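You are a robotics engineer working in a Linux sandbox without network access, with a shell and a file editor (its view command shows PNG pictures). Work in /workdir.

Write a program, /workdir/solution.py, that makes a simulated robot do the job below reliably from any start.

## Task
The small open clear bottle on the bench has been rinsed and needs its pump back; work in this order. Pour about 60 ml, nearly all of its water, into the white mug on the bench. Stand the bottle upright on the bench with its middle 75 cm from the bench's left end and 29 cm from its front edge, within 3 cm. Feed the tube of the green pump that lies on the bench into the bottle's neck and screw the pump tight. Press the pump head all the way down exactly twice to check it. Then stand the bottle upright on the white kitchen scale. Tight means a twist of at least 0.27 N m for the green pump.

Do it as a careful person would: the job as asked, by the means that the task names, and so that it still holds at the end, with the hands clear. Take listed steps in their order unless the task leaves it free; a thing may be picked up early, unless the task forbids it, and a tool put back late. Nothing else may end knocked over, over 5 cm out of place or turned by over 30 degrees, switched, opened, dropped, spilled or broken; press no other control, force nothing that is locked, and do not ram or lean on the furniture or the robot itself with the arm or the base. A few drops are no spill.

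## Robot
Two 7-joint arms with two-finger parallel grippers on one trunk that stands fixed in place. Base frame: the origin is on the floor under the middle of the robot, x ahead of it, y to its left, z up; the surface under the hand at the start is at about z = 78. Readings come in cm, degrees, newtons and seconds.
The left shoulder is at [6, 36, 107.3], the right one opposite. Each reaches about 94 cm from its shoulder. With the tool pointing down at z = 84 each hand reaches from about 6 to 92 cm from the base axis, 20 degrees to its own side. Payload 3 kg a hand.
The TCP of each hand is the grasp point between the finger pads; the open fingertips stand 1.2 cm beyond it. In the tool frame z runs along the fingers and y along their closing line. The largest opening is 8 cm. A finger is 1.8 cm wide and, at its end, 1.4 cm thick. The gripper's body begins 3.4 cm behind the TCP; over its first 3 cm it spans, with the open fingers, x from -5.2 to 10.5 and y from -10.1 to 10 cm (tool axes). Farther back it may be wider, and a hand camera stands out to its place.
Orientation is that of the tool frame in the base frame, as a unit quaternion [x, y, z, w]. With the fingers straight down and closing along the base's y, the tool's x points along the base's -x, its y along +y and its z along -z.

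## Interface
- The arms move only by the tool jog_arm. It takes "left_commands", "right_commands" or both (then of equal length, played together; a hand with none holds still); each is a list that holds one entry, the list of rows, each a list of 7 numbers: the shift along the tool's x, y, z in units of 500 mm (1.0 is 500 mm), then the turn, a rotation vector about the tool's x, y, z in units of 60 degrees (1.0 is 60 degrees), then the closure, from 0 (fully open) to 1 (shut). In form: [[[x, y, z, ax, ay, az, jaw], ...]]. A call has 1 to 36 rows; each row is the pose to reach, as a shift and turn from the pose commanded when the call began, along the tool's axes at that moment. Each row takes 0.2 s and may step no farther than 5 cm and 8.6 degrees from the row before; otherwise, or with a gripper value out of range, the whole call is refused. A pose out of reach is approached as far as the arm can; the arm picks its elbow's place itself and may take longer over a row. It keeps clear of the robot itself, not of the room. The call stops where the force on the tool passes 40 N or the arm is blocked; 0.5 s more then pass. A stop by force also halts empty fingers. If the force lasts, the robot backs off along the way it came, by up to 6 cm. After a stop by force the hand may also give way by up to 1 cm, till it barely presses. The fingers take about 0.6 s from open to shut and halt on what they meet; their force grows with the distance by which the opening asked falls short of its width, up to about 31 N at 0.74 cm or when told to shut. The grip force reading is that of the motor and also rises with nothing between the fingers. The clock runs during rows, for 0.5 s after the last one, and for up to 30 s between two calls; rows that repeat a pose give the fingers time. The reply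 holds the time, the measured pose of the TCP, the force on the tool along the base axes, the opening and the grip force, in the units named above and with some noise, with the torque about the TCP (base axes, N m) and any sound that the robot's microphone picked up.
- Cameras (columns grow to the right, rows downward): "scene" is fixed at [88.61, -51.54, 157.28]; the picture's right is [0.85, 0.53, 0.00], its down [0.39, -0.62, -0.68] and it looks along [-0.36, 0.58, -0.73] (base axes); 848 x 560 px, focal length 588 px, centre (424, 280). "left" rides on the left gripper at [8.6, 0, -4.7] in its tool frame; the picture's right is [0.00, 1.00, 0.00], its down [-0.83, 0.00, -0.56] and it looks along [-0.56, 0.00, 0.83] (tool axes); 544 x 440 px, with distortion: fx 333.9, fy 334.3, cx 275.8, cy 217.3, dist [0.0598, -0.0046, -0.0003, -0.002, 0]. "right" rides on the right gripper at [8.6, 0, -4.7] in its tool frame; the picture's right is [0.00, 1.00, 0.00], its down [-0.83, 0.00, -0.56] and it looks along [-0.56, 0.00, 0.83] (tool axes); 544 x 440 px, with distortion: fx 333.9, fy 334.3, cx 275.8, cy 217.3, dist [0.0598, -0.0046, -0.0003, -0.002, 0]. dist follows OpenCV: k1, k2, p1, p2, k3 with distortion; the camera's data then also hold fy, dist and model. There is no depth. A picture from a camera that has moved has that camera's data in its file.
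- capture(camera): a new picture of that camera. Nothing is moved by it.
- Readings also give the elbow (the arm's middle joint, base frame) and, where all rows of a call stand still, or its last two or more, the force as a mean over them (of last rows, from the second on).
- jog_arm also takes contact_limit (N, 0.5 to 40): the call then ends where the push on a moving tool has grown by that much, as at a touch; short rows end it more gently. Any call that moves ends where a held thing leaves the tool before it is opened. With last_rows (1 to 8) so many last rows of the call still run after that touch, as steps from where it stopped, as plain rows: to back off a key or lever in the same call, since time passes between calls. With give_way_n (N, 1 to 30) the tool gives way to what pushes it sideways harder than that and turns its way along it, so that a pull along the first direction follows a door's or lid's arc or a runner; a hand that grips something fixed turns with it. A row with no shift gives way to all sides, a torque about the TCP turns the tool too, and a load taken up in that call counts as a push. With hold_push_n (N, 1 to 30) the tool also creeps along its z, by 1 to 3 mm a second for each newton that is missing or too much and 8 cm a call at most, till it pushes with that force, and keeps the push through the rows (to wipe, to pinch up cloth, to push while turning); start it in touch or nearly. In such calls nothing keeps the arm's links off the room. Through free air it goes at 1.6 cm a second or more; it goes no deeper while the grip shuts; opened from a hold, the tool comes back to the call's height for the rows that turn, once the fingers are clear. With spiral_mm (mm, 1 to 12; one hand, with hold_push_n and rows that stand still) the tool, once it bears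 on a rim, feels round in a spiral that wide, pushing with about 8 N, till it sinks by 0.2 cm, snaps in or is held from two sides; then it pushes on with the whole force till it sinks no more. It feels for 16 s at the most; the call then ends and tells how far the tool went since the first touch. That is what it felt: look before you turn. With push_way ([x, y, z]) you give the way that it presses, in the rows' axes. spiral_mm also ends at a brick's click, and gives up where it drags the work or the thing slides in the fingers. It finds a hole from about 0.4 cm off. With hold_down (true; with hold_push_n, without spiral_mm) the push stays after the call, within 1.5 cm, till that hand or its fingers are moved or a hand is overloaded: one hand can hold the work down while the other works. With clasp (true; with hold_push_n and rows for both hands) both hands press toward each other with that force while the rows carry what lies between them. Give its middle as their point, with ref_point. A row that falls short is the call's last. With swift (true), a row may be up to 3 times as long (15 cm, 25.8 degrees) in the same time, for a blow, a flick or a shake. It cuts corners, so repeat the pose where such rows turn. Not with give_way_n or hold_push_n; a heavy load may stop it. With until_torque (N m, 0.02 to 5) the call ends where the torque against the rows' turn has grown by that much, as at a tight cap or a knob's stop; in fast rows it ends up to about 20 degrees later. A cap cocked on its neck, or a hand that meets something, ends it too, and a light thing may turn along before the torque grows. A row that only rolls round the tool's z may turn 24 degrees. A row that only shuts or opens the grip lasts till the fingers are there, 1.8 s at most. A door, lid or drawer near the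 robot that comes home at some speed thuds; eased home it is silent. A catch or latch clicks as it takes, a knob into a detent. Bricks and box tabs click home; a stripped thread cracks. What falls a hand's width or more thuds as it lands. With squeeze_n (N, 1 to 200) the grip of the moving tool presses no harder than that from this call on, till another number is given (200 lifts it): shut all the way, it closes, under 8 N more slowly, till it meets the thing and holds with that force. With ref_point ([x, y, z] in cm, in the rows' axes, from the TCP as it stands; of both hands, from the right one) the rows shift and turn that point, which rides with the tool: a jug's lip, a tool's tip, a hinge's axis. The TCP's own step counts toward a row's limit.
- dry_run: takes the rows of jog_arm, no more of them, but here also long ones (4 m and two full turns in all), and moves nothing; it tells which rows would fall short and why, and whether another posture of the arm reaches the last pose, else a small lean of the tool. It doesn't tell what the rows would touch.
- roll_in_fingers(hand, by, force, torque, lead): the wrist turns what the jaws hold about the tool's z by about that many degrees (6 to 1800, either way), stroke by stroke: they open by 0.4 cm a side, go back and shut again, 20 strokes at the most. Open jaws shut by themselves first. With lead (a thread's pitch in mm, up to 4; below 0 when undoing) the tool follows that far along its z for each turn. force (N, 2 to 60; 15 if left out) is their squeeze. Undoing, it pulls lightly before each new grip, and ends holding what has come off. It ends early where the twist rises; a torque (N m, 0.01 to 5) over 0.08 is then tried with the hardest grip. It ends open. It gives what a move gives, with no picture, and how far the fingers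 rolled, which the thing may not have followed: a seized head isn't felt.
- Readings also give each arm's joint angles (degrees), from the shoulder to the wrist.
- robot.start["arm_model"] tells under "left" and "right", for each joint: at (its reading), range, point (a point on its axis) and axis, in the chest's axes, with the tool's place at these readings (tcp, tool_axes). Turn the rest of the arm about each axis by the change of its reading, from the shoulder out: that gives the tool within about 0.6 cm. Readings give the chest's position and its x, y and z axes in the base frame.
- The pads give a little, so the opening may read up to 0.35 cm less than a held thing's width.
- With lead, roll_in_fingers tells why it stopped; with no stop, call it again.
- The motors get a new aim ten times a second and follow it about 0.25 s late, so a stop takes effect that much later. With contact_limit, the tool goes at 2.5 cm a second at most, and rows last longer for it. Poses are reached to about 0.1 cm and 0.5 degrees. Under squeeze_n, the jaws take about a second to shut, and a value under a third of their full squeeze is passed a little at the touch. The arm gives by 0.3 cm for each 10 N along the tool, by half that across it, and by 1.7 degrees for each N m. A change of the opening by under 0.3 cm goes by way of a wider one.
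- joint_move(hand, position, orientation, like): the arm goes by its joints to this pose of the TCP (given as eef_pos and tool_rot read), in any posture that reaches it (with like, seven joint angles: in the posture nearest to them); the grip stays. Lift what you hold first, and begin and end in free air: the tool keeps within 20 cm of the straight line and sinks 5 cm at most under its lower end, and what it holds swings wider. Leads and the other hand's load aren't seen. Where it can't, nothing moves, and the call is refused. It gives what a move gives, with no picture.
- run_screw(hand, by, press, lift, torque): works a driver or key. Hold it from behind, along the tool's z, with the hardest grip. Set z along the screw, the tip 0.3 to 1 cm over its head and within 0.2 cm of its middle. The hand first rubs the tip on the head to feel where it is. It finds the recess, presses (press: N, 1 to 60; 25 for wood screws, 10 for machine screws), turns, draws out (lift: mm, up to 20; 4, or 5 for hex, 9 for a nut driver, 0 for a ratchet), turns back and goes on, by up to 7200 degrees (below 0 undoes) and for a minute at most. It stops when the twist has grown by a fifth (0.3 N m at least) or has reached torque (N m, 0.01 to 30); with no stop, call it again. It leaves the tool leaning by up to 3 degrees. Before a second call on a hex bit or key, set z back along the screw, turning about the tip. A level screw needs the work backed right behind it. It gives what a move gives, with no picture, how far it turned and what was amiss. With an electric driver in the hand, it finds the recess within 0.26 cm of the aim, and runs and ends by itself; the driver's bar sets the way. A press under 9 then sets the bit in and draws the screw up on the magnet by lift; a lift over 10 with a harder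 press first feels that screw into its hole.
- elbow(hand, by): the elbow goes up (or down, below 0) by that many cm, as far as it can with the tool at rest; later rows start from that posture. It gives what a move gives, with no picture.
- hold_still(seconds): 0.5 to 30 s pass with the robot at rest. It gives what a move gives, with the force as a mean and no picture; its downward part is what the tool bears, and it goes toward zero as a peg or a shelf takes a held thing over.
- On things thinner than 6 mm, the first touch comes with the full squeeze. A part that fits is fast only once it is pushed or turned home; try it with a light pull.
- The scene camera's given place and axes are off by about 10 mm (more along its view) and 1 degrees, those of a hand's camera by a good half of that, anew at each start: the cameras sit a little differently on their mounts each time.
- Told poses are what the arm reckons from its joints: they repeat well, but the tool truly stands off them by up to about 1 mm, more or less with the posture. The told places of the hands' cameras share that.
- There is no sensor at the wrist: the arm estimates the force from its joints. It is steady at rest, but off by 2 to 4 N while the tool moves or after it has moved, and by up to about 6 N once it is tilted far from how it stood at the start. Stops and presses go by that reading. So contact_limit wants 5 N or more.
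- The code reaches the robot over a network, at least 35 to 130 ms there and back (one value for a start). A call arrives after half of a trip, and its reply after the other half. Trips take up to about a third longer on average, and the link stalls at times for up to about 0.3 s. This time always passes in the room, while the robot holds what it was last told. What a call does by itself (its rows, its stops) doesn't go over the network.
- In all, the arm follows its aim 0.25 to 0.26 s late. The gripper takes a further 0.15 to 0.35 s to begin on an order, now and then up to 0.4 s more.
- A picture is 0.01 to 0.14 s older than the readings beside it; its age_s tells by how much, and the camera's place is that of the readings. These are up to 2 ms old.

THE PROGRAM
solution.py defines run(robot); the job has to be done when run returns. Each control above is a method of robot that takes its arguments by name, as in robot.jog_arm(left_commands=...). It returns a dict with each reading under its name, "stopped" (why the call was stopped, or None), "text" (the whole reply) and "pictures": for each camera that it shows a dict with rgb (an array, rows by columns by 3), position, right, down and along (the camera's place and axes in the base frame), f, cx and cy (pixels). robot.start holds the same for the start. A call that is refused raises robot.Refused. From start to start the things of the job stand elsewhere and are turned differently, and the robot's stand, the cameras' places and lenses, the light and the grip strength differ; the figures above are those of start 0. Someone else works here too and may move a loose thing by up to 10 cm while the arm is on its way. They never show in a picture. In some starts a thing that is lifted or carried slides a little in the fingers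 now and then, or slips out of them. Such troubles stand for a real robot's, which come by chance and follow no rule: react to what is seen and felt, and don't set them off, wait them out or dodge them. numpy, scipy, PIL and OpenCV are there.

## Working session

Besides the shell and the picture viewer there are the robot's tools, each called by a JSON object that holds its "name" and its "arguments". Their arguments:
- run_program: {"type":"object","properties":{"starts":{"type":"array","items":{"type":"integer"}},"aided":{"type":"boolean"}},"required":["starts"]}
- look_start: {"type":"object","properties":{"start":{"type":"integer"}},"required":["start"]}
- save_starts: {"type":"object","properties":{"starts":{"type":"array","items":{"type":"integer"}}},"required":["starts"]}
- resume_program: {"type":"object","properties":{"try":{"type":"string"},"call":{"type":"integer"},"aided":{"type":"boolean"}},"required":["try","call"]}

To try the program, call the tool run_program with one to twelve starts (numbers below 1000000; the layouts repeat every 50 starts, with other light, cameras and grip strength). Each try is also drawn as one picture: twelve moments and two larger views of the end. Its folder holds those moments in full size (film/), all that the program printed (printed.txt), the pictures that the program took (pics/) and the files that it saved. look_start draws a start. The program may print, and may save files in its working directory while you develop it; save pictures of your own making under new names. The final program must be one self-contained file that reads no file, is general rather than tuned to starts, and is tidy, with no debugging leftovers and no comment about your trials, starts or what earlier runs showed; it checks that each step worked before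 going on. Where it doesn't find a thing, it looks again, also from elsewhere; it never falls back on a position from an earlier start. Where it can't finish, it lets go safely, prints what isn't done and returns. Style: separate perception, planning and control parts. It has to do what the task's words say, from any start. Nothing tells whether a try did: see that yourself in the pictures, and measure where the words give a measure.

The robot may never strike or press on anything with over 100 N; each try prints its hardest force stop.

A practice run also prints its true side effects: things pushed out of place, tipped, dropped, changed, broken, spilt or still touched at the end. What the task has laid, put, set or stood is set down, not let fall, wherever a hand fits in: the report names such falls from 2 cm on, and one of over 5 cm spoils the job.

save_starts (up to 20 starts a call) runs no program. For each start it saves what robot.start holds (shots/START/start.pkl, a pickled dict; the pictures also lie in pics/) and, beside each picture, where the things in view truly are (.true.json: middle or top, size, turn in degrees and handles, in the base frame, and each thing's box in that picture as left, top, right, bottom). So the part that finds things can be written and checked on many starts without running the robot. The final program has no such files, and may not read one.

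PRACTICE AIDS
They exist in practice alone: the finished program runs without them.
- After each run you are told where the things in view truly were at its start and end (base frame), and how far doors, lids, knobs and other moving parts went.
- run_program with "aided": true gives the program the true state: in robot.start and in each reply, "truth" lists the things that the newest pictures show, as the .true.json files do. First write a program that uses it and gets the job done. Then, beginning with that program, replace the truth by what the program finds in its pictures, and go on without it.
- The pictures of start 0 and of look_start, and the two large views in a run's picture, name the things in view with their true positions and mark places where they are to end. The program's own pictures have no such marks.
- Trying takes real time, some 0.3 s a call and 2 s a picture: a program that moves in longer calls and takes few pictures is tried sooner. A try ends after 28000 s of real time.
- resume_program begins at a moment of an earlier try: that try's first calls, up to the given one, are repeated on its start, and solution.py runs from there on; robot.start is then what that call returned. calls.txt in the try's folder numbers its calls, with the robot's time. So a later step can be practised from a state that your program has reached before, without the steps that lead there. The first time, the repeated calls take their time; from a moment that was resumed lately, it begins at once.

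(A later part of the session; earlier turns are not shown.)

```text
  TRUE mug [89.9, -3.0, 82.7] -106.0 0
  TRUE clear bottle [82.9, -10.0, 97.4] 123.0 37
move right t=25.2 at [88.11 -9.99 94.49] err [ 0.01 -0.07  0.05] 0.1 q [17.2, 53.6, -4.0, 68.4, -87.4, 10.7, -135.8] F [-1.1, -3.1, -1.8]
  TRUE mug [89.9, -3.0, 82.7] -106.0 0
  TRUE clear bottle [88.4, -10.0, 94.2] 130.0 56

start 54: the program ran to its end; ended at 25 s after 21 calls; force stops 0; side effects: bottle tipped; bottle is still touched; picture: runs/009_start54/film.png
truly, at the start (base frame, cm): clear bottle middle [56.8, 6.9, 84.4], turned 141.0 degrees; mug middle [88.2, 0.8, 82.7], turned -19.0 degrees; bench top [88.0, -10.0, 78.0], turned -90.0 degrees; green pump head middle [56.0, -19.5, 79.2], slid to -0.0 (shut 0.0, open 1.1); kitchen scale pan top [79.8, 18.0, 79.8], turned -90.0 degrees; green pump middle [64.5, -20.0, 79.4], turned -90.0 degrees; kitchen scale tare button middle [69.4, 12.5, 79.9], slid to -0.0 (shut 0.0, open 0.2); kitchen scale middle [78.0, 18.0, 78.9], turned -90.0 degrees
truly, at the end (base frame, cm): clear bottle middle [86.8, 7.9, 94.2], turned 84.0 degrees; mug middle [88.2, 0.8, 82.7], turned -19.0 degrees; bench top [88.0, -10.0, 78.0], turned -90.0 degrees; green pump head middle [56.0, -19.5, 79.2], slid to -0.0 (shut 0.0, open 1.1); kitchen scale pan top [79.8, 18.0, 79.8], turned -90.0 degrees; kitchen scale middle [78.0, 18.0, 78.9], turned -90.0 degrees; refill bottle cap middle [107.0, 9.0, 95.0], turned -100.0 degrees; shampoo refill bottle middle [107.0, 9.0, 86.8], turned -100.0 degrees; kitchen scale tare button middle [69.4, 12.5, 79.9], slid to -0.0 (shut 0.0, open 0.2); refill bottle cap middle [106.0, 23.0, 95.0], turned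 -82.0 degrees; soap refill bottle middle [106.0, 23.0, 86.8], turned -82.0 degrees; tumbler middle [107.5, -7.0, 82.6], turned -90.0 degrees; tumbler middle [108.0, -20.0, 82.6], turned -90.0 degrees; small funnel middle [88.0, -29.0, 81.6], turned -90.0 degrees; sponge middle [106.0, 40.0, 79.6]; green pump middle [64.5, -20.0, 79.4], turned -90.0 degrees
truly, parts that move: green pump head slides from 0 (shut) to 11 (open) mm: -0 at the start, -0 to -0 on the way, -0 at the end; kitchen scale tare button slides from 0 (shut) to 2 (open) mm: -0 at the start, -0 to -0 on the way, -0 at the end
move left t=1.9 at [ 49.78  45.04 121.41] err [-0.02  0.04 -0.05] 0.5 q [-0.3, 1.3, -9.0, 93.7, -4.8, 116.4, -10.0] F [-0.4, -1.4, -2.7]
move left t=4.3 at [ 62.56  15.83 120.71] err [-0.17 -0.17 -0.16] 0.5 q [15.2, 22.6, 3.4, 65.3, 4.1, 109.5, 19.3] F [-1.3, -2.3, -1.7]
move right t=6.3 at [ 62.65 -20.   120.97] err [-0.08  0.    0.1 ] 0.2 q [8.3, 19.8, 7.7, 69.3, 2.2, 108.4, 16.4] F [0.4, 0.2, -0.2]
  TRUE clear bottle [56.8, 6.9, 84.4] 141.0 0
  TRUE mug [88.2, 0.8, 82.7] -19.0 0
move right t=8.3 at [ 50.05 -41.94 117.84] err [ 0.05  0.06 -0.16] 0.4 q [-3.2, -21.1, -4.0, 125.0, -1.2, 76.0, -7.0] F [1.7, 0.6, -0.4]
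move left t=11.9 at [54.64  2.78 99.31] err [-0.13 -0.1   0.02] 0.3 q [26.7, 18.3, 18.5, 107.9, -40.3, 71.9, -53.3] F [0.0, -0.4, -0.4]
  TRUE clear bottle [56.8, 6.9, 84.4] 141.0 0
move left t=13.6 at [46.25  1.22 93.56] err [ 0.03 -0.01  0.06] 0.3 q [38.5, 18.2, 19.9, 124.6, -69.2, 75.5, -38.2] F [1.4, 0.0, 0.5]
move left t=15.0 at [48.87  2.68 86.  ] err [0.   0.03 0.  ] 0.1 q [45.9, 33.8, 13.1, 124.7, -94.3, 87.6, -22.7] F [0.2, -0.1, 2.5]
  TRUE clear bottle [56.8, 6.9, 84.4] 141.0 0
move left t=16.7 at [56.49  6.8  84.51] err [-0.05  0.04  0.01] 0.1 q [40.7, 36.8, 7.7, 121.3, -102.5, 81.3, -22.8] F [0.3, -0.5, 2.7]
  TRUE clear bottle [56.8, 6.9, 84.4] 141.0 0
grip left 4.66 24.1 [0.2, -0.1, 4.6] [-0.11, 0.67, 0.17]
move left t=20.2 at [56.89  6.93 95.51] err [0.09 0.03 0.01] 0.4 q [39.4, 21.3, 8.4, 126.7, -99.3, 78.3, -32.8] F [0.7, -0.5, -0.2]
  TRUE clear bottle [57.1, 7.1, 95.4] 141.0 0
move left t=23.0 at [81.08  7.99 97.58] err [ 0.04 -0.1  -0.02] 0.2 q [17.7, 41.6, -0.1, 78.5, -146.7, 4.7, -63.3] F [-0.6, 0.8, 2.0]
  TRUE mug [88.2, 0.8, 82.7] -19.0 0
  TRUE clear bottle [81.3, 8.0, 97.3] 86.0 35
move left t=24.7 at [86.54  7.82 94.52] err [-0.07  0.05  0.08] 0.2 q [31.9, 54.4, -24.8, 71.6, -74.3, 1.7, -135.0] F [-0.2, 0.6, 1.6]
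  TRUE mug [88.2, 0.8, 82.7] -19.0 0
  TRUE clear bottle [86.8, 7.9, 94.2] 84.0 55

start 55: the program ran to its end; ended at 26 s after 21 calls; force stops 0; side effects: bottle tipped; bottle is still touched; picture: runs/009_start55/film.png
truly, at the start (base frame, cm): clear bottle middle [60.8, 11.3, 84.4], turned 2.0 degrees; mug middle [82.7, 3.3, 82.7], turned -134.0 degrees; bench top [93.0, -5.0, 78.0], turned -90.0 degrees; green pump head middle [61.0, -14.5, 79.2], slid to -0.0 (shut 0.0, open 1.1); kitchen scale pan top [84.8, 23.0, 79.8], turned -90.0 degrees; green pump middle [69.5, -15.0, 79.4], turned -90.0 degrees
truly, at the end (base frame, cm): clear bottle middle [81.3, 10.2, 94.4], turned -39.0 degrees; mug middle [82.7, 3.3, 82.7], turned -134.0 degrees; bench top [93.0, -5.0, 78.0], turned -90.0 degrees; green pump head middle [61.0, -14.5, 79.2], slid to -0.0 (shut 0.0, open 1.1); kitchen scale pan top [84.8, 23.0, 79.8], turned -90.0 degrees; kitchen scale tare button middle [74.4, 17.5, 79.9], slid to -0.0 (shut 0.0, open 0.2); kitchen scale middle [83.0, 23.0, 78.9], turned -90.0 degrees; refill bottle cap middle [112.0, 14.0, 95.0], turned -100.0 degrees; shampoo refill bottle middle [112.0, 14.0, 86.8], turned -100.0 degrees; green pump middle [69.5, -15.0, 79.4], turned -90.0 degrees; refill bottle cap middle [111.0, 28.0, 95.0], turned -82.0 degrees; soap refill bottle middle [111.0, 28.0, 86.8], turned -82.0 degrees; tumbler middle [112.5, -2.0, 82.6], turned -90.0 degrees; small funnel middle [93.0, -24.0, 81.6], turned -90.0 degrees; tumbler middle [113.0, -15.0, 82.6], turned -90.0 degrees
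truly, parts that move: green pump head slides from 0 (shut) to 11 (open) mm: -0 at the start, -0 to -0 on the way, -0 at the end; kitchen scale tare button slides from 0 (shut) to 2 (open) mm: -0 at the start, -0 to -0 on the way, -0 at the end
move left t=1.8 at [ 49.86  44.98 121.52] err [ 0.06 -0.02  0.06] 0.1 q [-3.0, 1.5, -6.0, 93.3, -5.2, 116.7, -10.2] F [1.3, -3.0, 0.9]
move left t=4.2 at [ 62.74  16.05 120.75] err [ 0.01  0.05 -0.12] 0.2 q [12.9, 22.7, 6.0, 65.3, 3.7, 109.3, 19.7] F [-0.4, -1.0, -0.3]
move right t=6.1 at [ 62.64 -20.02 120.86] err [-0.09 -0.02 -0.01] 0.2 q [8.3, 19.8, 7.5, 69.3, 2.5, 108.5, 16.1] F [0.3, 0.0, -1.2]
  TRUE clear bottle [60.8, 11.3, 84.4] 2.0 0
  TRUE mug [82.7, 3.3, 82.7] -134.0 0
move right t=8.8 at [ 50.15 -41.84 118.05] err [0.15 0.16 0.05] 0.2 q [-2.9, -21.0, -3.9, 124.6, -1.4, 76.2, -6.3] F [-1.4, 0.6, -0.9]
move left t=12.5 at [59.15  7.14 99.26] err [-0.02  0.04 -0.03] 0.7 q [21.3, 21.0, 18.2, 104.3, -40.9, 73.0, -54.3] F [0.7, -1.2, 1.3]
  TRUE clear bottle [60.8, 11.3, 84.4] 2.0 0
move left t=14.1 at [50.91  4.6  93.51] err [ 0.09 -0.04  0.01] 0.6 q [33.6, 20.3, 18.7, 121.6, -69.6, 75.9, -38.9] F [-1.9, -1.3, 1.9]
move left t=15.4 at [53.25  6.31 86.02] err [-0.07  0.01  0.02] 0.2 q [40.9, 34.9, 11.8, 122.4, -94.8, 86.5, -24.1] F [-1.2, -0.7, 1.3]
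  TRUE clear bottle [60.8, 11.3, 84.4] 2.0 0
move left t=17.1 at [60.54 11.24 84.44] err [-0.01  0.11 -0.06] 0.3 q [35.7, 38.2, 6.5, 118.3, -102.2, 80.2, -24.3] F [-2.0, -0.4, -0.5]
  TRUE clear bottle [60.8, 11.3, 84.4] 2.0 0
grip left 4.09 26.2 [-1.1, 0.9, -0.5] [-0.15, 0.32, -0.21]
move left t=21.2 at [60.8  11.33 95.52] err [0.   0.03 0.02] 0.2 q [34.7, 22.8, 6.9, 124.1, -99.7, 77.3, -33.4] F [-0.8, -0.9, -1.2]
  TRUE clear bottle [61.1, 11.5, 95.5] 2.0 0
move left t=24.2 at [75.55 10.55 97.58] err [ 0.02 -0.03 -0.02] 0.2 q [16.4, 30.5, 2.6, 96.1, -158.4, 11.2, -52.0] F [-3.0, -0.4, -1.4]
  TRUE mug [82.7, 3.3, 82.7] -134.0 0
  TRUE clear bottle [75.8, 10.5, 97.5] -52.0 35
move left t=25.7 at [81.06 10.25 94.54] err [-0.04 -0.02  0.1 ] 0.3 q [41.6, 47.9, -35.3, 80.9, -110.4, -2.0, -94.9] F [-2.0, -0.2, -1.5]
  TRUE mug [82.7, 3.3, 82.7] -134.0 0
  TRUE clear bottle [81.3, 10.2, 94.4] -39.0 55

start 56: the program ran to its end; ended at 27 s after 21 calls; force stops 0; side effects: none; picture: runs/009_start56/film.png
truly, at the start (base frame, cm): clear bottle middle [52.4, 12.4, 84.4], turned -113.0 degrees; mug middle [79.9, -3.2, 82.7], turned 83.0 degrees; bench top [83.0, -5.0, 78.0], turned -90.0 degrees; green pump head middle [51.0, -14.5, 79.2], slid to -0.0 (shut 0.0, open 1.1); kitchen scale pan top [74.8, 23.0, 79.8], turned -90.0 degrees; green pump middle [59.5, -15.0, 79.4], turned -90.0 degrees; kitchen scale tare button middle [64.4, 17.5, 79.9], slid to -0.0 (shut 0.0, open 0.2)
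truly, at the end (base frame, cm): clear bottle middle [52.5, 12.4, 84.4], turned -118.0 degrees; mug middle [79.9, -3.2, 82.7], turned 83.0 degrees; bench top [83.0, -5.0, 78.0], turned -90.0 degrees; green pump head middle [51.0, -14.5, 79.2], slid to -0.0 (shut 0.0, open 1.1); kitchen scale pan top [74.8, 23.0, 79.8], turned -90.0 degrees; small funnel middle [83.0, -24.0, 81.6], turned -90.0 degrees; green pump middle [59.5, -15.0, 79.4], turned -90.0 degrees; tumbler middle [103.0, -15.0, 82.6], turned -90.0 degrees; tumbler middle [102.5, -2.0, 82.6], turned -90.0 degrees; water bottle middle [102.0, -29.0, 88.6], turned -85.0 degrees; teaspoon middle [86.0, -38.0, 78.7], turned -6.0 degrees; refill bottle cap middle [102.0, 14.0, 95.0], turned -100.0 degrees; kitchen scale tare button middle [64.4, 17.5, 79.9], slid to -0.0 (shut 0.0, open 0.2); shampoo refill bottle middle [102.0, 14.0, 86.8], turned -100.0 degrees; kitchen scale middle [73.0, 23.0, 78.9], turned -90.0 degrees; refill bottle cap middle [101.0, 28.0, 95.0], turned -82.0 degrees
truly, parts that move: green pump head slides from 0 (shut) to 11 (open) mm: -0 at the start, -0 to -0 on the way, -0 at the end; kitchen scale tare button slides from 0 (shut) to 2 (open) mm: -0 at the start, -0 to -0 on the way, -0 at the end
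move left t=1.8 at [ 49.78  44.99 121.4 ] err [-0.02 -0.01 -0.06] 0.3 q [-3.6, 1.3, -5.5, 93.7, -5.1, 116.5, -10.2] F [-1.3, 1.4, -0.3]
move left t=4.9 at [ 62.75  16.06 120.78] err [ 0.02  0.06 -0.09] 0.3 q [12.6, 22.9, 6.6, 64.8, 3.4, 109.6, 19.9] F [-1.3, 0.0, -0.8]
move right t=6.1 at [ 62.68 -19.99 120.87] err [-0.05  0.01 -0.  ] 0.2 q [9.5, 19.7, 6.0, 69.4, 2.7, 108.2, 15.9] F [-1.3, 0.3, 0.7]
  TRUE clear bottle [52.4, 12.4, 84.4] -113.0 0
  TRUE mug [79.9, -3.2, 82.7] 83.0 0
move left t=9.2 at [ 50.14  41.81 118.01] err [ 0.14 -0.19  0.01] 0.4 q [-0.4, -20.8, -6.0, 124.3, -2.4, 76.6, -5.6] F [-0.9, 0.3, -0.7]
move right t=13.2 at [49.32 15.72 99.39] err [0.   0.04 0.1 ] 0.1 q [38.5, 34.7, 26.4, 85.2, -47.4, 81.2, -55.6] F [-2.0, 0.2, 1.2]
  TRUE clear bottle [52.4, 12.4, 84.4] -113.0 0
move right t=15.0 at [40.67 14.86 93.51] err [0.02 0.01 0.01] 0.3 q [49.7, 29.8, 23.4, 108.5, -74.2, 79.1, -43.6] F [-0.3, -0.8, -0.1]
move right t=16.5 at [43.5  14.26 86.04] err [-0.09  0.02  0.04] 0.2 q [57.9, 41.8, 14.3, 109.9, -98.9, 86.5, -30.6] F [-3.1, -1.7, -0.1]
  TRUE clear bottle [52.4, 12.4, 84.4] -113.0 0
move right t=18.3 at [52.17 12.36 84.54] err [ 0.06 -0.1   0.04] 0.2 q [53.0, 45.3, 9.6, 104.9, -105.0, 79.5, -31.4] F [-3.0, -2.6, -0.5]
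  TRUE clear bottle [52.4, 12.4, 84.4] -113.0 0
grip right 4.75 23.9 [-2.3, -3.1, -0.9] [0.53, -0.3, 0.38]
STOP right stopped in row 4 (right hand): the held thing left the tool; the commanded pose is now the measured one
move right t=22.1 at [52.37 12.38 95.42] err [-0.03 -0.02 -0.08] 0.2 q [51.8, 31.6, 10.5, 110.4, -101.9, 77.1, -39.0] F [-1.3, -1.2, -0.7]
  TRUE clear bottle [52.5, 12.4, 84.4] -118.0 0
move right t=25.0 at [ 72.87 -10.52  97.52] err [ 0.03  0.06 -0.08] 0.5 q [20.6, 26.5, -0.7, 102.1, -163.8, 12.9, -45.1] F [0.1, 0.0, -1.1]
  TRUE mug [79.9, -3.2, 82.7] 83.0 0
  TRUE clear bottle [52.5, 12.4, 84.4] -118.0 0
move right t=26.6 at [ 78.39 -10.26  94.54] err [-0.01 -0.07  0.1 ] 0.2 q [43.7, 43.4, -33.9, 86.4, -122.6, 0.4, -84.4] F [-0.5, -1.1, 0.1]
  TRUE mug [79.9, -3.2, 82.7] 83.0 0
  TRUE clear bottle [52.5, 12.4, 84.4] -118.0 0

start 57: the program ran to its end; ended at 27 s after 21 calls; force stops 0; side effects: bottle tipped; bottle is still touched; picture: runs/009_start57/film.png
truly, at the start (base frame, cm): clear bottle middle [64.3, 8.5, 84.4], turned -76.0 degrees; mug middle [91.6, -8.2, 82.7], turned -93.0 degrees; bench top [88.0, -5.0, 78.0], turned -90.0 degrees; green pump head middle [56.0, -14.5, 79.2], slid to -0.0 (shut 0.0, open 1.1); kitchen scale pan top [79.8, 23.0, 79.8], turned -90.0 degrees; kitchen scale tare button middle [69.4, 17.5, 79.9], slid to -0.0 (shut 0.0, open 0.2); green pump middle [64.5, -15.0, 79.4], turned -90.0 degrees; kitchen scale middle [78.0, 23.0, 78.9], turned -90.0 degrees
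truly, at the end (base frame, cm): clear bottle middle [89.5, -15.3, 94.4], turned -30.0 degrees; mug middle [91.6, -8.2, 82.7], turned -93.0 degrees; bench top [88.0, -5.0, 78.0], turned -90.0 degrees; green pump head middle [56.0, -14.5, 79.2], slid to -0.0 (shut 0.0, open 1.1); kitchen scale pan top [79.8, 23.0, 79.8], turned -90.0 degrees; small funnel middle [88.0, -24.0, 81.6], turned -90.0 degrees; lid middle [107.0, -29.0, 99.0], turned -85.0 degrees; tumbler middle [108.0, -15.0, 82.6], turned -90.0 degrees; water bottle middle [107.0, -29.0, 88.6], turned -85.0 degrees; tumbler middle [107.5, -2.0, 82.6], turned -90.0 degrees; teaspoon middle [91.0, -38.0, 78.7], turned -6.0 degrees; green pump middle [64.5, -15.0, 79.4], turned -90.0 degrees; refill bottle cap middle [107.0, 14.0, 95.0], turned -100.0 degrees; shampoo refill bottle middle [107.0, 14.0, 86.8], turned -100.0 degrees; kitchen scale tare button middle [69.4, 17.5, 79.9], slid to -0.0 (shut 0.0, open 0.2); kitchen scale middle [78.0, 23.0, 78.9], turned -90.0 degrees
truly, parts that move: green pump head slides from 0 (shut) to 11 (open) mm: -0 at the start, -0 to -0 on the way, -0 at the end; kitchen scale tare button slides from 0 (shut) to 2 (open) mm: -0 at the start, -0 to -0 on the way, -0 at the end
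move left t=1.6 at [ 49.76  44.98 121.48] err [-0.04 -0.02  0.02] 0.6 q [-2.9, 1.0, -6.3, 93.9, -5.0, 116.1, -10.3] F [0.7, -1.3, 1.2]
move left t=4.7 at [ 62.83  16.11 120.7 ] err [ 0.1   0.11 -0.17] 0.7 q [13.1, 23.4, 5.8, 64.1, 3.7, 110.2, 19.4] F [0.9, -0.5, 0.3]
move right t=6.0 at [ 62.71 -19.99 120.83] err [-0.02  0.01 -0.04] 0.2 q [8.1, 20.0, 7.9, 69.1, 2.3, 108.5, 16.4] F [-0.9, -0.4, 0.3]
  TRUE clear bottle [64.3, 8.5, 84.4] -76.0 0
  TRUE mug [91.6, -8.2, 82.7] -93.0 0
move left t=9.0 at [ 50.02  41.81 117.95] err [ 0.02 -0.19 -0.05] 0.3 q [0.3, -21.1, -6.6, 124.6, -2.5, 76.5, -5.4] F [0.2, -0.2, 0.2]
move right t=12.8 at [61.74 12.25 99.33] err [-0.02  0.03  0.04] 0.1 q [37.0, 47.6, 20.6, 62.7, -47.1, 86.8, -62.4] F [0.6, -0.7, 1.2]
  TRUE clear bottle [64.3, 8.5, 84.4] -76.0 0
move right t=14.6 at [53.14 12.67 93.55] err [ 0.07 -0.06  0.05] 0.7 q [46.8, 37.1, 15.4, 95.4, -73.7, 77.4, -49.5] F [-0.9, -1.4, 0.5]
move right t=15.9 at [55.75 11.68 85.89] err [-0.13  0.01 -0.11] 0.6 q [54.0, 48.0, 6.2, 96.7, -96.5, 80.5, -36.3] F [0.0, -1.6, -0.4]
  TRUE clear bottle [64.3, 8.5, 84.4] -76.0 0
move right t=17.7 at [63.96  8.54 84.55] err [-0.06 -0.07  0.05] 0.4 q [48.0, 52.7, 3.7, 90.1, -101.9, 74.5, -37.5] F [-0.6, -1.1, -0.7]
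  TRUE clear bottle [64.3, 8.5, 84.4] -76.0 0
grip right 4.51 23.1 [-0.5, -1.7, -0.1] [0.14, -0.07, 0.03]
move right t=21.4 at [64.25  8.54 95.47] err [-0.05  0.04 -0.03] 0.4 q [47.5, 39.7, 3.7, 96.2, -100.0, 72.6, -44.6] F [-1.2, -1.9, -2.4]
  TRUE clear bottle [64.5, 8.4, 95.4] -75.0 0
move right t=24.3 at [ 83.79 -14.7   97.61] err [-0.02  0.11  0.01] 0.5 q [15.8, 42.9, -4.0, 75.9, -149.3, 3.2, -58.3] F [-1.3, -0.7, -1.9]
  TRUE mug [91.6, -8.2, 82.7] -93.0 0
  TRUE clear bottle [84.0, -14.8, 97.5] -32.0 35
move right t=26.5 at [ 89.33 -15.05  94.59] err [-0.06 -0.05  0.15] 0.4 q [12.6, 52.9, -1.9, 69.1, -89.5, 11.9, -135.0] F [-0.5, -0.4, -2.8]
  TRUE mug [91.6, -8.2, 82.7] -93.0 0
  TRUE clear bottle [89.5, -15.3, 94.4] -30.0 55

start 58: the program ran to its end; ended at 26 s after 21 calls; force stops 0; side effects: bottle tipped; bottle is still touched; picture: runs/009_start58/film.png
truly, at the start (base frame, cm): clear bottle middle [65.5, 6.1, 84.4], turned -68.0 degrees; mug middle [87.3, -13.9, 82.7], turned -141.0 degrees; bench top [93.0, -10.0, 78.0], turned -90.0 degrees; green pump head middle [61.0, -19.5, 79.2], slid to -0.0 (shut 0.0, open 1.1); kitchen scale pan top [84.8, 18.0, 79.8], turned -90.0 degrees; green pump middle [69.5, -20.0, 79.4], turned -90.0 degrees
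truly, at the end (base frame, cm): clear bottle middle [85.0, -20.7, 94.4], turned -26.0 degrees; mug middle [87.3, -13.9, 82.7], turned -141.0 degrees; bench top [93.0, -10.0, 78.0], turned -90.0 degrees; green pump head middle [61.0, -19.5, 79.2], slid to -0.0 (shut 0.0, open 1.1); kitchen scale pan top [84.8, 18.0, 79.8], turned -90.0 degrees; small funnel middle [93.0, -29.0, 81.6], turned -90.0 degrees; green pump middle [69.5, -20.0, 79.4], turned -90.0 degrees; lid middle [112.0, -34.0, 99.0], turned -85.0 degrees; teaspoon middle [96.0, -43.0, 78.7], turned -6.0 degrees; tumbler middle [113.0, -20.0, 82.6], turned -90.0 degrees; water bottle middle [112.0, -34.0, 88.6], turned -85.0 degrees; tumbler middle [112.5, -7.0, 82.6], turned -90.0 degrees; kitchen scale tare button middle [74.4, 12.5, 79.9], slid to -0.0 (shut 0.0, open 0.2); shampoo refill bottle middle [112.0, 9.0, 86.8], turned -100.0 degrees; kitchen scale middle [83.0, 18.0, 78.9], turned -90.0 degrees
truly, parts that move: green pump head slides from 0 (shut) to 11 (open) mm: -0 at the start, -0 to -0 on the way, -0 at the end; kitchen scale tare button slides from 0 (shut) to 2 (open) mm: -0 at the start, -0 to -0 on the way, -0 at the end
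move left t=1.6 at [ 49.8   45.   121.49] err [-0.    0.    0.03] 0.3 q [-5.5, 1.2, -3.6, 93.7, -5.3, 116.3, -10.1] F [3.0, 2.1, -0.8]
move left t=4.6 at [ 62.75  16.21 120.86] err [ 0.02  0.21 -0.01] 0.3 q [11.2, 23.0, 8.3, 64.7, 2.9, 109.8, 20.0] F [0.6, 1.7, 0.4]
move right t=6.0 at [ 62.75 -20.   120.89] err [0.02 0.   0.02] 0.3 q [9.0, 19.9, 6.7, 69.2, 2.4, 108.3, 15.8] F [-1.8, 0.4, 0.9]
  TRUE clear bottle [65.5, 6.1, 84.4] -68.0 0
  TRUE mug [87.3, -13.9, 82.7] -141.0 0
move left t=8.3 at [ 49.98  42.03 117.98] err [-0.02  0.03 -0.02] 0.3 q [-2.2, -21.2, -4.8, 124.9, -1.6, 76.1, -6.2] F [0.6, 0.6, 0.2]
move right t=12.1 at [63.21  9.92 99.37] err [0.11 0.01 0.08] 0.1 q [35.4, 46.4, 19.1, 64.3, -45.9, 85.9, -62.2] F [1.0, 0.4, 0.8]
  TRUE clear bottle [65.5, 6.1, 84.4] -68.0 0
move right t=13.8 at [54.48 10.78 93.48] err [ 0.05  0.05 -0.02] 0.3 q [45.8, 36.6, 14.3, 96.0, -72.6, 77.1, -49.5] F [0.6, 0.6, 0.4]
move right t=15.3 at [57.09  9.47 86.09] err [-0.11 -0.11  0.09] 0.4 q [53.0, 47.1, 5.1, 98.1, -96.1, 80.1, -35.6] F [-0.5, 1.1, 0.2]
  TRUE clear bottle [65.5, 6.1, 84.4] -68.0 0
move right t=16.9 at [65.29  6.19 84.41] err [ 0.07 -0.03 -0.09] 0.5 q [46.9, 52.5, 2.5, 90.8, -101.4, 74.2, -37.1] F [-1.6, 2.2, -0.4]
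  TRUE clear bottle [65.5, 6.1, 84.4] -68.0 0
grip right 4.28 23.2 [-1.2, 1.7, 1.1] [0.05, 0.03, -0.01]
move right t=20.8 at [65.47  6.12 95.48] err [-0.03  0.02 -0.02] 0.3 q [46.4, 39.2, 2.6, 97.0, -99.1, 72.6, -44.3] F [0.8, 2.0, -0.3]
  TRUE clear bottle [65.7, 6.0, 95.5] -68.0 0
move right t=23.6 at [ 79.2 -20.2  97.5] err [ 0.   -0.07 -0.1 ] 0.6 q [13.1, 32.1, -2.4, 93.4, -159.6, 10.0, -48.1] F [-0.7, 3.2, -1.6]
  TRUE mug [87.3, -13.9, 82.7] -141.0 0
  TRUE clear bottle [79.4, -20.2, 97.4] -27.0 35
move right t=25.9 at [ 84.76 -20.64  94.51] err [ 0.   -0.05  0.07] 0.5 q [39.9, 55.7, -48.1, 74.4, -110.5, -9.9, -84.1] F [-1.7, 2.4, 0.5]
  TRUE mug [87.3, -13.9, 82.7] -141.0 0
  TRUE clear bottle [85.0, -20.7, 94.4] -26.0 55

start 65: the program ran to its end; ended at 25 s after 21 calls; force stops 0; side effects: bottle tipped; bottle is still touched; picture: runs/009_start65/film.png
truly, at the start (base frame, cm): clear bottle middle [61.3, 8.2, 84.4], turned 134.0 degrees; mug middle [78.0, 6.3, 82.7], turned 69.0 degrees; bench top [88.0, -5.0, 78.0], turned -90.0 degrees; green pump head middle [56.0, -14.5, 79.2], slid to -0.0 (shut 0.0, open 1.1); kitchen scale pan top [79.8, 23.0, 79.8], turned -90.0 degrees; green pump middle [64.5, -15.0, 79.4], turned -90.0 degrees; kitchen scale tare button middle [69.4, 17.5, 79.9], slid to -0.0 (shut 0.0, open 0.2); small funnel middle [88.0, -24.0, 81.6], turned -90.0 degrees
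truly, at the end (base frame, cm): clear bottle middle [76.5, 13.4, 94.3], turned 70.0 degrees; mug middle [78.0, 6.3, 82.7], turned 69.0 degrees; bench top [88.0, -5.0, 78.0], turned -90.0 degrees; green pump head middle [56.0, -14.5, 79.2], slid to -0.0 (shut 0.0, open 1.1); kitchen scale pan top [79.8, 23.0, 79.8], turned -90.0 degrees; kitchen scale tare button middle [69.4, 17.5, 79.9], slid to -0.0 (shut 0.0, open 0.2); kitchen scale middle [78.0, 23.0, 78.9], turned -90.0 degrees; refill bottle cap middle [107.0, 14.0, 95.0], turned -100.0 degrees; shampoo refill bottle middle [107.0, 14.0, 86.8], turned -100.0 degrees; refill bottle cap middle [106.0, 28.0, 95.0], turned -82.0 degrees; soap refill bottle middle [106.0, 28.0, 86.8], turned -82.0 degrees; green pump middle [64.5, -15.0, 79.4], turned -90.0 degrees; tumbler middle [107.5, -2.0, 82.6], turned -90.0 degrees; small funnel middle [88.0, -24.0, 81.6], turned -90.0 degrees; tumbler middle [108.0, -15.0, 82.6], turned -90.0 degrees; face cloth middle [80.1, 54.9, 78.3], its own corners [[63.8, 69.9, 78.3], [65.1, 39.7, 78.3], [95.5, 40.5, 78.3], [94.1, 70.7, 78.3]], 100% lying open
truly, parts that move: green pump head slides from 0 (shut) to 11 (open) mm: -0 at the start, -0 to -0 on the way, -0 at the end; kitchen scale tare button slides from 0 (shut) to 2 (open) mm: -0 at the start, -0 to -0 on the way, -0 at the end
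move left t=2.0 at [ 49.84  45.05 121.48] err [0.04 0.05 0.02] 0.1 q [-0.5, 1.5, -8.6, 93.5, -5.1, 116.6, -10.2] F [0.6, -1.1, 1.4]
move left t=4.2 at [ 62.61  15.95 120.86] err [-0.12 -0.05 -0.01] 0.3 q [14.9, 22.6, 3.6, 65.2, 4.5, 109.4, 19.4] F [1.0, -1.7, 3.6]
move right t=5.5 at [ 62.77 -20.04 120.81] err [ 0.04 -0.04 -0.06] 0.2 q [12.7, 19.6, 1.7, 69.5, 4.0, 108.1, 15.0] F [0.3, -0.5, 1.4]
  TRUE clear bottle [61.3, 8.2, 84.4] 134.0 0
  TRUE mug [78.0, 6.3, 82.7] 69.0 0
move right t=7.3 at [ 49.91 -42.01 118.08] err [-0.09 -0.01  0.08] 0.3 q [2.3, -21.4, -8.7, 124.6, -3.1, 76.7, -5.2] F [-0.7, 0.5, 0.6]
move left t=11.0 at [59.4   4.04 99.32] err [-0.09 -0.04  0.03] 0.3 q [25.2, 23.7, 16.8, 100.1, -40.9, 74.0, -55.0] F [0.6, 0.5, 1.5]
  TRUE clear bottle [61.3, 8.2, 84.4] 134.0 0
move left t=12.6 at [51.07  2.03 93.52] err [0.02 0.07 0.02] 0.3 q [37.4, 21.9, 16.6, 119.0, -70.3, 75.2, -40.4] F [-1.0, 1.4, 0.3]
move left t=14.0 at [53.56  3.49 86.07] err [-0.05 -0.03  0.07] 0.3 q [44.5, 36.1, 9.6, 119.3, -94.7, 85.0, -25.7] F [-2.3, 0.8, -2.3]
  TRUE clear bottle [61.3, 8.2, 84.4] 134.0 0
move left t=15.7 at [61.03  8.16 84.4 ] err [-0.01  0.12 -0.1 ] 0.3 q [39.4, 39.8, 4.6, 115.0, -101.9, 78.6, -25.5] F [-2.0, 0.4, -3.0]
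  TRUE clear bottle [61.3, 8.2, 84.4] 134.0 0
grip left 4.73 21.2 [-2.5, 0.1, -2.1] [0.11, -0.45, -0.03]
move left t=18.9 at [61.25  8.14 95.51] err [-0.05 -0.06  0.01] 0.3 q [38.7, 25.0, 4.9, 120.6, -99.7, 76.5, -34.7] F [-1.5, 0.7, -2.5]
  TRUE clear bottle [61.5, 8.3, 95.5] 134.0 0
move left t=22.5 at [70.8  13.33 97.58] err [ 0.06 -0.17 -0.02] 0.5 q [17.4, 22.0, 1.2, 109.3, -163.7, 15.5, -45.9] F [0.4, 1.9, -1.7]
  TRUE mug [78.0, 6.3, 82.7] 69.0 0
  TRUE clear bottle [71.1, 13.2, 97.4] 74.0 35
move left t=24.7 at [76.28 13.39 94.46] err [-0.04  0.14  0.02] 0.4 q [35.0, 35.0, -22.2, 96.0, -129.3, 8.3, -85.2] F [0.6, 2.2, -0.5]
  TRUE mug [78.0, 6.3, 82.7] 69.0 0
  TRUE clear bottle [76.5, 13.3, 94.3] 70.0 55

start 71: the program ran to its end; ended at 27 s after 21 calls; force stops 0; side effects: bottle tipped; bottle is still touched; picture: runs/009_start71/film.png
truly, at the start (base frame, cm): clear bottle middle [62.5, 11.5, 84.4], turned 6.0 degrees; mug middle [71.1, -26.4, 82.7], turned -103.0 degrees; bench top [88.0, -5.0, 78.0], turned -90.0 degrees; green pump head middle [56.0, -14.5, 79.2], slid to -0.0 (shut 0.0, open 1.1); kitchen scale pan top [79.8, 23.0, 79.8], turned -90.0 degrees; green pump middle [64.5, -15.0, 79.4], turned -90.0 degrees; kitchen scale tare button middle [69.4, 17.5, 79.9], slid to -0.0 (shut 0.0, open 0.2); kitchen scale middle [78.0, 23.0, 78.9], turned -90.0 degrees
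truly, at the end (base frame, cm): clear bottle middle [68.0, -33.0, 94.1], turned 13.0 degrees; mug middle [71.1, -26.4, 82.7], turned -103.0 degrees; bench top [88.0, -5.0, 78.0], turned -90.0 degrees; green pump head middle [56.0, -14.5, 79.2], slid to -0.0 (shut 0.0, open 1.1); kitchen scale pan top [79.8, 23.0, 79.8], turned -90.0 degrees; green pump middle [64.5, -15.0, 79.4], turned -90.0 degrees; small funnel middle [88.0, -24.0, 81.6], turned -90.0 degrees; teaspoon middle [91.0, -38.0, 78.7], turned -6.0 degrees; kettle switch middle [85.3, -63.8, 81.8], turned to 0.0 degrees (shut 0.0, open 14.0); kettle middle [95.0, -61.4, 89.4], turned -90.0 degrees; water bottle middle [107.0, -29.0, 88.6], turned -85.0 degrees; kettle base middle [95.0, -58.2, 79.1], turned -90.0 degrees; night light middle [71.2, -71.6, 80.0], turned 110.0 degrees
truly, parts that move: green pump head slides from 0 (shut) to 11 (open) mm: -0 at the start, -0 to -0 on the way, -0 at the end; kitchen scale tare button slides from 0 (shut) to 2 (open) mm: -0 at the start, -0 to -0 on the way, -0 at the end; kettle switch turns from 0 (shut) to 14 (open) degrees: 0 at the start, 0 to 0 on the way, 0 at the end
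move left t=1.9 at [ 49.81  45.01 121.47] err [0.01 0.01 0.01] 0.2 q [-1.8, 1.4, -7.3, 93.5, -5.1, 116.6, -10.3] F [-0.1, -1.1, 2.5]
move left t=4.2 at [ 62.7   16.05 120.8 ] err [-0.03  0.05 -0.07] 0.5 q [13.9, 22.8, 4.8, 64.8, 4.0, 109.7, 19.7] F [1.6, -1.2, 2.5]
move right t=5.7 at [ 62.79 -20.07 120.82] err [ 0.06 -0.07 -0.05] 0.1 q [11.0, 19.7, 3.8, 69.4, 3.4, 108.2, 15.5] F [0.7, -0.5, 1.3]
  TRUE clear bottle [62.5, 11.5, 84.4] 6.0 0
  TRUE mug [71.1, -26.4, 82.7] -103.0 0
move left t=7.8 at [ 50.    42.04 118.02] err [0.   0.04 0.02] 0.2 q [1.1, -21.4, -7.7, 124.8, -2.8, 76.3, -5.4] F [2.6, 0.0, 1.3]
move right t=11.6 at [59.63 15.08 99.4 ] err [-0.16 -0.01  0.11] 0.4 q [41.4, 48.6, 18.3, 60.3, -45.8, 87.3, -63.7] F [-1.5, -0.2, 1.5]
  TRUE clear bottle [62.5, 11.5, 84.4] 6.0 0
move right t=13.2 at [51.19 15.26 93.54] err [0.11 0.06 0.04] 0.6 q [51.3, 37.8, 13.1, 93.8, -72.3, 76.7, -50.3] F [-0.8, -0.7, 0.7]
move right t=14.8 at [53.87 14.3  85.94] err [-0.07  0.03 -0.06] 0.5 q [58.5, 48.5, 3.9, 95.5, -95.4, 79.2, -36.6] F [-1.9, -0.3, 0.8]
  TRUE clear bottle [62.5, 11.5, 84.4] 6.0 0
move right t=16.4 at [62.21 11.57 84.57] err [-0.   -0.02  0.07] 0.3 q [53.5, 53.5, 0.0, 88.7, -100.1, 72.6, -37.5] F [-2.3, 0.4, 0.6]
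  TRUE clear bottle [62.5, 11.5, 84.4] 6.0 0
grip right 3.9 25.7 [-1.6, 0.0, 0.2] [0.15, 0.38, 0.39]
move right t=19.8 at [62.51 11.52 95.46] err [ 0.01  0.02 -0.04] 0.4 q [53.0, 40.6, 0.1, 94.6, -97.8, 71.2, -45.2] F [-2.1, 0.0, -0.2]
  TRUE clear bottle [62.8, 11.4, 95.3] 4.0 1
move right t=25.1 at [ 62.39 -31.57  97.67] err [0.07 0.05 0.07] 0.5 q [-82.7, 36.0, 84.1, 139.4, -153.9, 34.9, -86.0] F [-1.9, 0.8, -1.1]
  TRUE mug [71.1, -26.4, 82.7] -103.0 0
  TRUE clear bottle [62.6, -31.7, 97.5] 26.0 35
move right t=26.6 at [ 67.8  -32.84  94.3 ] err [ 0.02 -0.1  -0.14] 0.5 q [-60.3, 32.2, 64.9, 129.0, -137.2, 39.1, -109.7] F [-2.7, -0.6, 0.6]
  TRUE mug [71.1, -26.4, 82.7] -103.0 0
  TRUE clear bottle [68.0, -33.0, 94.1] 13.0 56

start 73: the program ran to its end; ended at 23 s after 21 calls; force stops 0; side effects: bottle tipped; bottle is still touched; picture: runs/009_start73/film.png
truly, at the start (base frame, cm): clear bottle middle [63.4, 16.9, 84.4], turned -157.0 degrees; mug middle [92.9, 11.6, 82.7], turned 162.0 degrees; bench top [93.0, 0.0, 78.0], turned -90.0 degrees; green pump head middle [61.0, -9.5, 79.2], slid to -0.0 (shut 0.0, open 1.1); kitchen scale pan top [84.8, 28.0, 79.8], turned -90.0 degrees; green pump middle [69.5, -10.0, 79.4], turned -90.0 degrees; kitchen scale tare button middle [74.4, 22.5, 79.9], slid to -0.0 (shut 0.0, open 0.2); small funnel middle [93.0, -19.0, 81.6], turned -90.0 degrees
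truly, at the end (base frame, cm): clear bottle middle [90.5, 19.1, 93.7], turned 162.0 degrees; mug middle [92.9, 11.6, 82.7], turned 162.0 degrees; bench top [93.0, 0.0, 78.0], turned -90.0 degrees; green pump head middle [61.0, -9.5, 79.2], slid to -0.0 (shut 0.0, open 1.1); kitchen scale pan top [84.8, 28.0, 79.8], turned -90.0 degrees; kitchen scale middle [83.0, 28.0, 78.9], turned -90.0 degrees; refill bottle cap middle [112.0, 19.0, 95.0], turned -100.0 degrees; kitchen scale tare button middle [74.4, 22.5, 79.9], slid to -0.0 (shut 0.0, open 0.2); shampoo refill bottle middle [112.0, 19.0, 86.8], turned -100.0 degrees; refill bottle cap middle [111.0, 33.0, 95.0], turned -82.0 degrees; soap refill bottle middle [111.0, 33.0, 86.8], turned -82.0 degrees; tumbler middle [112.5, 3.0, 82.6], turned -90.0 degrees; tumbler middle [113.0, -10.0, 82.6], turned -90.0 degrees; small funnel middle [93.0, -19.0, 81.6], turned -90.0 degrees; sponge middle [111.0, 50.0, 79.6]; green pump middle [69.5, -10.0, 79.4], turned -90.0 degrees
truly, parts that move: green pump head slides from 0 (shut) to 11 (open) mm: -0 at the start, -0 to -0 on the way, -0 at the end; kitchen scale tare button slides from 0 (shut) to 2 (open) mm: -0 at the start, -0 to -0 on the way, -0 at the end
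move left t=1.7 at [ 49.81  45.01 121.47] err [0.01 0.01 0.01] 0.4 q [-3.0, 1.2, -6.0, 93.8, -5.2, 116.3, -10.0] F [0.4, 0.7, 1.3]
move left t=3.9 at [ 62.76  15.92 120.8 ] err [ 0.03 -0.08 -0.07] 0.7 q [13.2, 23.6, 6.0, 63.8, 3.6, 110.4, 20.0] F [1.1, 1.6, 0.5]
move right t=5.2 at [ 62.71 -20.01 120.76] err [-0.02 -0.01 -0.11] 0.3 q [11.4, 19.5, 3.5, 69.9, 3.6, 107.8, 15.3] F [1.0, -0.9, 0.7]
  TRUE clear bottle [63.4, 16.9, 84.4] -157.0 0
  TRUE mug [92.9, 11.6, 82.7] 162.0 0
move right t=7.0 at [ 49.93 -41.98 118.2 ] err [-0.07  0.02  0.2 ] 0.2 q [0.7, -21.4, -7.2, 124.5, -2.7, 76.8, -5.3] F [2.0, 0.8, 1.1]
move left t=10.4 at [62.25 12.44 99.37] err [ 0.05 -0.12  0.08] 0.4 q [17.8, 21.4, 15.7, 103.2, -40.1, 72.8, -54.6] F [0.1, -0.6, -1.8]
  TRUE clear bottle [63.4, 16.9, 84.4] -157.0 0
move left t=11.9 at [54.24  9.25 93.55] err [ 0.09 -0.    0.05] 0.6 q [30.0, 20.3, 16.1, 121.2, -69.3, 74.8, -39.4] F [-0.4, 1.2, -1.6]
move left t=13.3 at [56.36 11.19 86.01] err [-0.1   0.03  0.01] 0.2 q [37.1, 34.9, 9.5, 121.7, -93.9, 85.3, -24.5] F [-1.7, 1.5, -1.6]
  TRUE clear bottle [63.4, 16.9, 84.4] -157.0 0
move left t=14.9 at [63.19 16.75 84.48] err [ 0.02  0.04 -0.02] 0.2 q [31.9, 38.4, 4.2, 117.5, -101.5, 78.8, -24.6] F [-1.8, 0.0, -1.8]
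  TRUE clear bottle [63.4, 16.9, 84.4] -157.0 0
grip left 3.85 24.5 [-1.2, 0.9, -1.5] [-0.38, 0.03, 0.0]
move left t=18.2 at [63.43 16.92 95.53] err [0.03 0.02 0.03] 0.3 q [31.1, 23.1, 4.4, 123.3, -99.2, 76.2, -34.0] F [-0.7, 0.4, -3.1]
  TRUE clear bottle [63.6, 17.1, 94.9] -159.0 1
move left t=21.0 at [84.82 17.88 97.58] err [-0.03 -0.01 -0.02] 0.3 q [11.7, 43.1, -2.3, 76.0, -144.3, 3.7, -64.3] F [-1.6, -0.2, -2.7]
  TRUE mug [92.9, 11.6, 82.7] 162.0 0
  TRUE clear bottle [85.0, 18.3, 96.7] 150.0 34
move left t=22.8 at [90.46 18.33 94.47] err [0.04 0.02 0.03] 0.3 q [21.0, 55.3, -19.8, 68.9, -73.1, 3.9, -139.0] F [-2.4, 0.3, -2.2]
  TRUE mug [92.9, 11.6, 82.7] 162.0 0
  TRUE clear bottle [90.5, 19.0, 93.7] 162.0 54

start 77: the program ran to its end; ended at 26 s after 21 calls; force stops 0; side effects: bottle tipped; bottle is still touched; picture: runs/009_start77/film.png
truly, at the start (base frame, cm): clear bottle middle [50.3, 8.8, 84.4], turned -43.0 degrees; mug middle [84.6, -7.0, 82.7], turned 123.0 degrees; bench top [78.0, -5.0, 78.0], turned -90.0 degrees; green pump head middle [46.0, -14.5, 79.2], slid to -0.0 (shut 0.0, open 1.1); kitchen scale pan top [69.8, 23.0, 79.8], turned -90.0 degrees; kitchen scale tare button middle [59.4, 17.5, 79.9], slid to -0.0 (shut 0.0, open 0.2); kitchen scale middle [68.0, 23.0, 78.9], turned -90.0 degrees; lid middle [97.0, -29.0, 99.0], turned -85.0 degrees; kettle lid middle [85.1, -58.5, 99.5], turned to -0.0 degrees (shut 0.0, open 82.0); refill bottle cap middle [96.0, 28.0, 95.0], turned -82.0 degrees; small funnel middle [78.0, -24.0, 81.6], turned -90.0 degrees
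truly, at the end (base frame, cm): clear bottle middle [83.0, -13.9, 94.3], turned -12.0 degrees; mug middle [84.6, -7.0, 82.7], turned 123.0 degrees; bench top [78.0, -5.0, 78.0], turned -90.0 degrees; green pump head middle [46.0, -14.5, 79.2], slid to -0.0 (shut 0.0, open 1.1); kitchen scale pan top [69.8, 23.0, 79.8], turned -90.0 degrees; small funnel middle [78.0, -24.0, 81.6], turned -90.0 degrees; tumbler middle [98.0, -15.0, 82.6], turned -90.0 degrees; lid middle [97.0, -29.0, 99.0], turned -85.0 degrees; water bottle middle [97.0, -29.0, 88.6], turned -85.0 degrees; tumbler middle [97.5, -2.0, 82.6], turned -90.0 degrees; refill bottle cap middle [97.0, 14.0, 95.0], turned -100.0 degrees; shampoo refill bottle middle [97.0, 14.0, 86.8], turned -100.0 degrees; green pump middle [54.5, -15.0, 79.4], turned -90.0 degrees; kitchen scale tare button middle [59.4, 17.5, 79.9], slid to -0.0 (shut 0.0, open 0.2); kitchen scale middle [68.0, 23.0, 78.9], turned -90.0 degrees; refill bottle cap middle [96.0, 28.0, 95.0], turned -82.0 degrees
truly, parts that move: green pump head slides from 0 (shut) to 11 (open) mm: -0 at the start, -0 to -0 on the way, -0 at the end; kitchen scale tare button slides from 0 (shut) to 2 (open) mm: -0 at the start, -0 to -0 on the way, -0 at the end; kettle lid turns from 0 (shut) to 82 (open) degrees: -0 at the start, -0 to -0 on the way, -0 at the end
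move left t=1.9 at [ 49.81  45.07 121.41] err [ 0.01  0.07 -0.05] 0.1 q [-4.6, 1.4, -4.5, 93.6, -5.2, 116.5, -10.1] F [-1.9, 1.3, 1.4]
move left t=4.3 at [ 62.71  15.93 120.83] err [-0.02 -0.07 -0.04] 0.5 q [12.2, 23.2, 7.6, 64.4, 2.7, 109.9, 20.0] F [-2.2, 0.9, 1.4]
move right t=5.5 at [ 62.69 -20.04 120.88] err [-0.04 -0.04  0.01] 0.5 q [9.2, 19.6, 6.4, 69.6, 2.4, 108.0, 16.3] F [2.4, -1.7, 0.6]
  TRUE clear bottle [50.3, 8.8, 84.4] -43.0 0
  TRUE mug [84.6, -7.0, 82.7] 123.0 0
move left t=7.9 at [ 49.89  41.94 117.89] err [-0.11 -0.06 -0.11] 0.4 q [-1.4, -21.4, -5.6, 125.1, -1.7, 76.2, -6.0] F [-0.4, 0.6, 1.8]
move right t=11.9 at [47.02 12.13 99.48] err [-0.25  0.    0.19] 0.4 q [34.8, 27.1, 28.1, 97.0, -45.8, 77.6, -53.1] F [-0.4, -2.0, 1.6]
  TRUE clear bottle [50.3, 8.8, 84.4] -43.0 0
move right t=13.5 at [38.58 11.55 93.59] err [-0.01  0.12  0.09] 0.5 q [46.8, 25.0, 26.6, 116.2, -73.1, 78.9, -40.4] F [1.3, 1.5, 2.0]
move right t=14.9 at [41.5  10.74 86.09] err [-0.02 -0.04  0.09] 0.4 q [55.2, 38.4, 17.7, 117.4, -98.5, 89.2, -27.1] F [0.4, -0.4, 1.3]
  TRUE clear bottle [50.3, 8.8, 84.4] -43.0 0
move right t=16.6 at [49.94  8.79 84.34] err [-0.07 -0.08 -0.16] 0.2 q [50.3, 41.6, 12.6, 113.2, -105.6, 82.4, -27.4] F [0.3, -0.3, 0.8]
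  TRUE clear bottle [50.3, 8.8, 84.4] -43.0 0
grip right 4.07 25.5 [0.4, -0.1, 1.6] [-0.06, 0.17, 0.03]
move right t=20.2 at [50.39  8.78 95.55] err [ 0.09 -0.02  0.05] 0.2 q [48.6, 26.7, 13.8, 118.6, -102.1, 78.8, -36.2] F [0.8, -0.6, -1.4]
  TRUE clear bottle [50.7, 8.7, 95.6] -43.0 0
move right t=23.3 at [ 77.   -13.97  97.52] err [-0.08 -0.05 -0.08] 0.5 q [15.8, 31.0, 0.2, 95.3, -160.1, 11.1, -49.1] F [1.3, 0.3, -1.1]
  TRUE mug [84.6, -7.0, 82.7] 123.0 0
  TRUE clear bottle [77.3, -13.8, 97.4] -10.0 34
move right t=25.6 at [ 82.7  -14.03  94.46] err [ 0.04 -0.15  0.02] 0.2 q [42.8, 52.1, -43.1, 77.8, -109.4, -6.6, -89.6] F [0.8, -1.4, 0.2]
  TRUE mug [84.6, -7.0, 82.7] 123.0 0
  TRUE clear bottle [83.0, -13.9, 94.3] -12.0 55
```

```bash
cd /workdir; ls runs
```

```text
003_start0
004_start0
005_start0
006_start0
007_start0
008_start0
009_start51
009_start52
009_start53
009_start54
009_start55
009_start56
009_start57
009_start58
009_start65
009_start71
009_start73
009_start77
```

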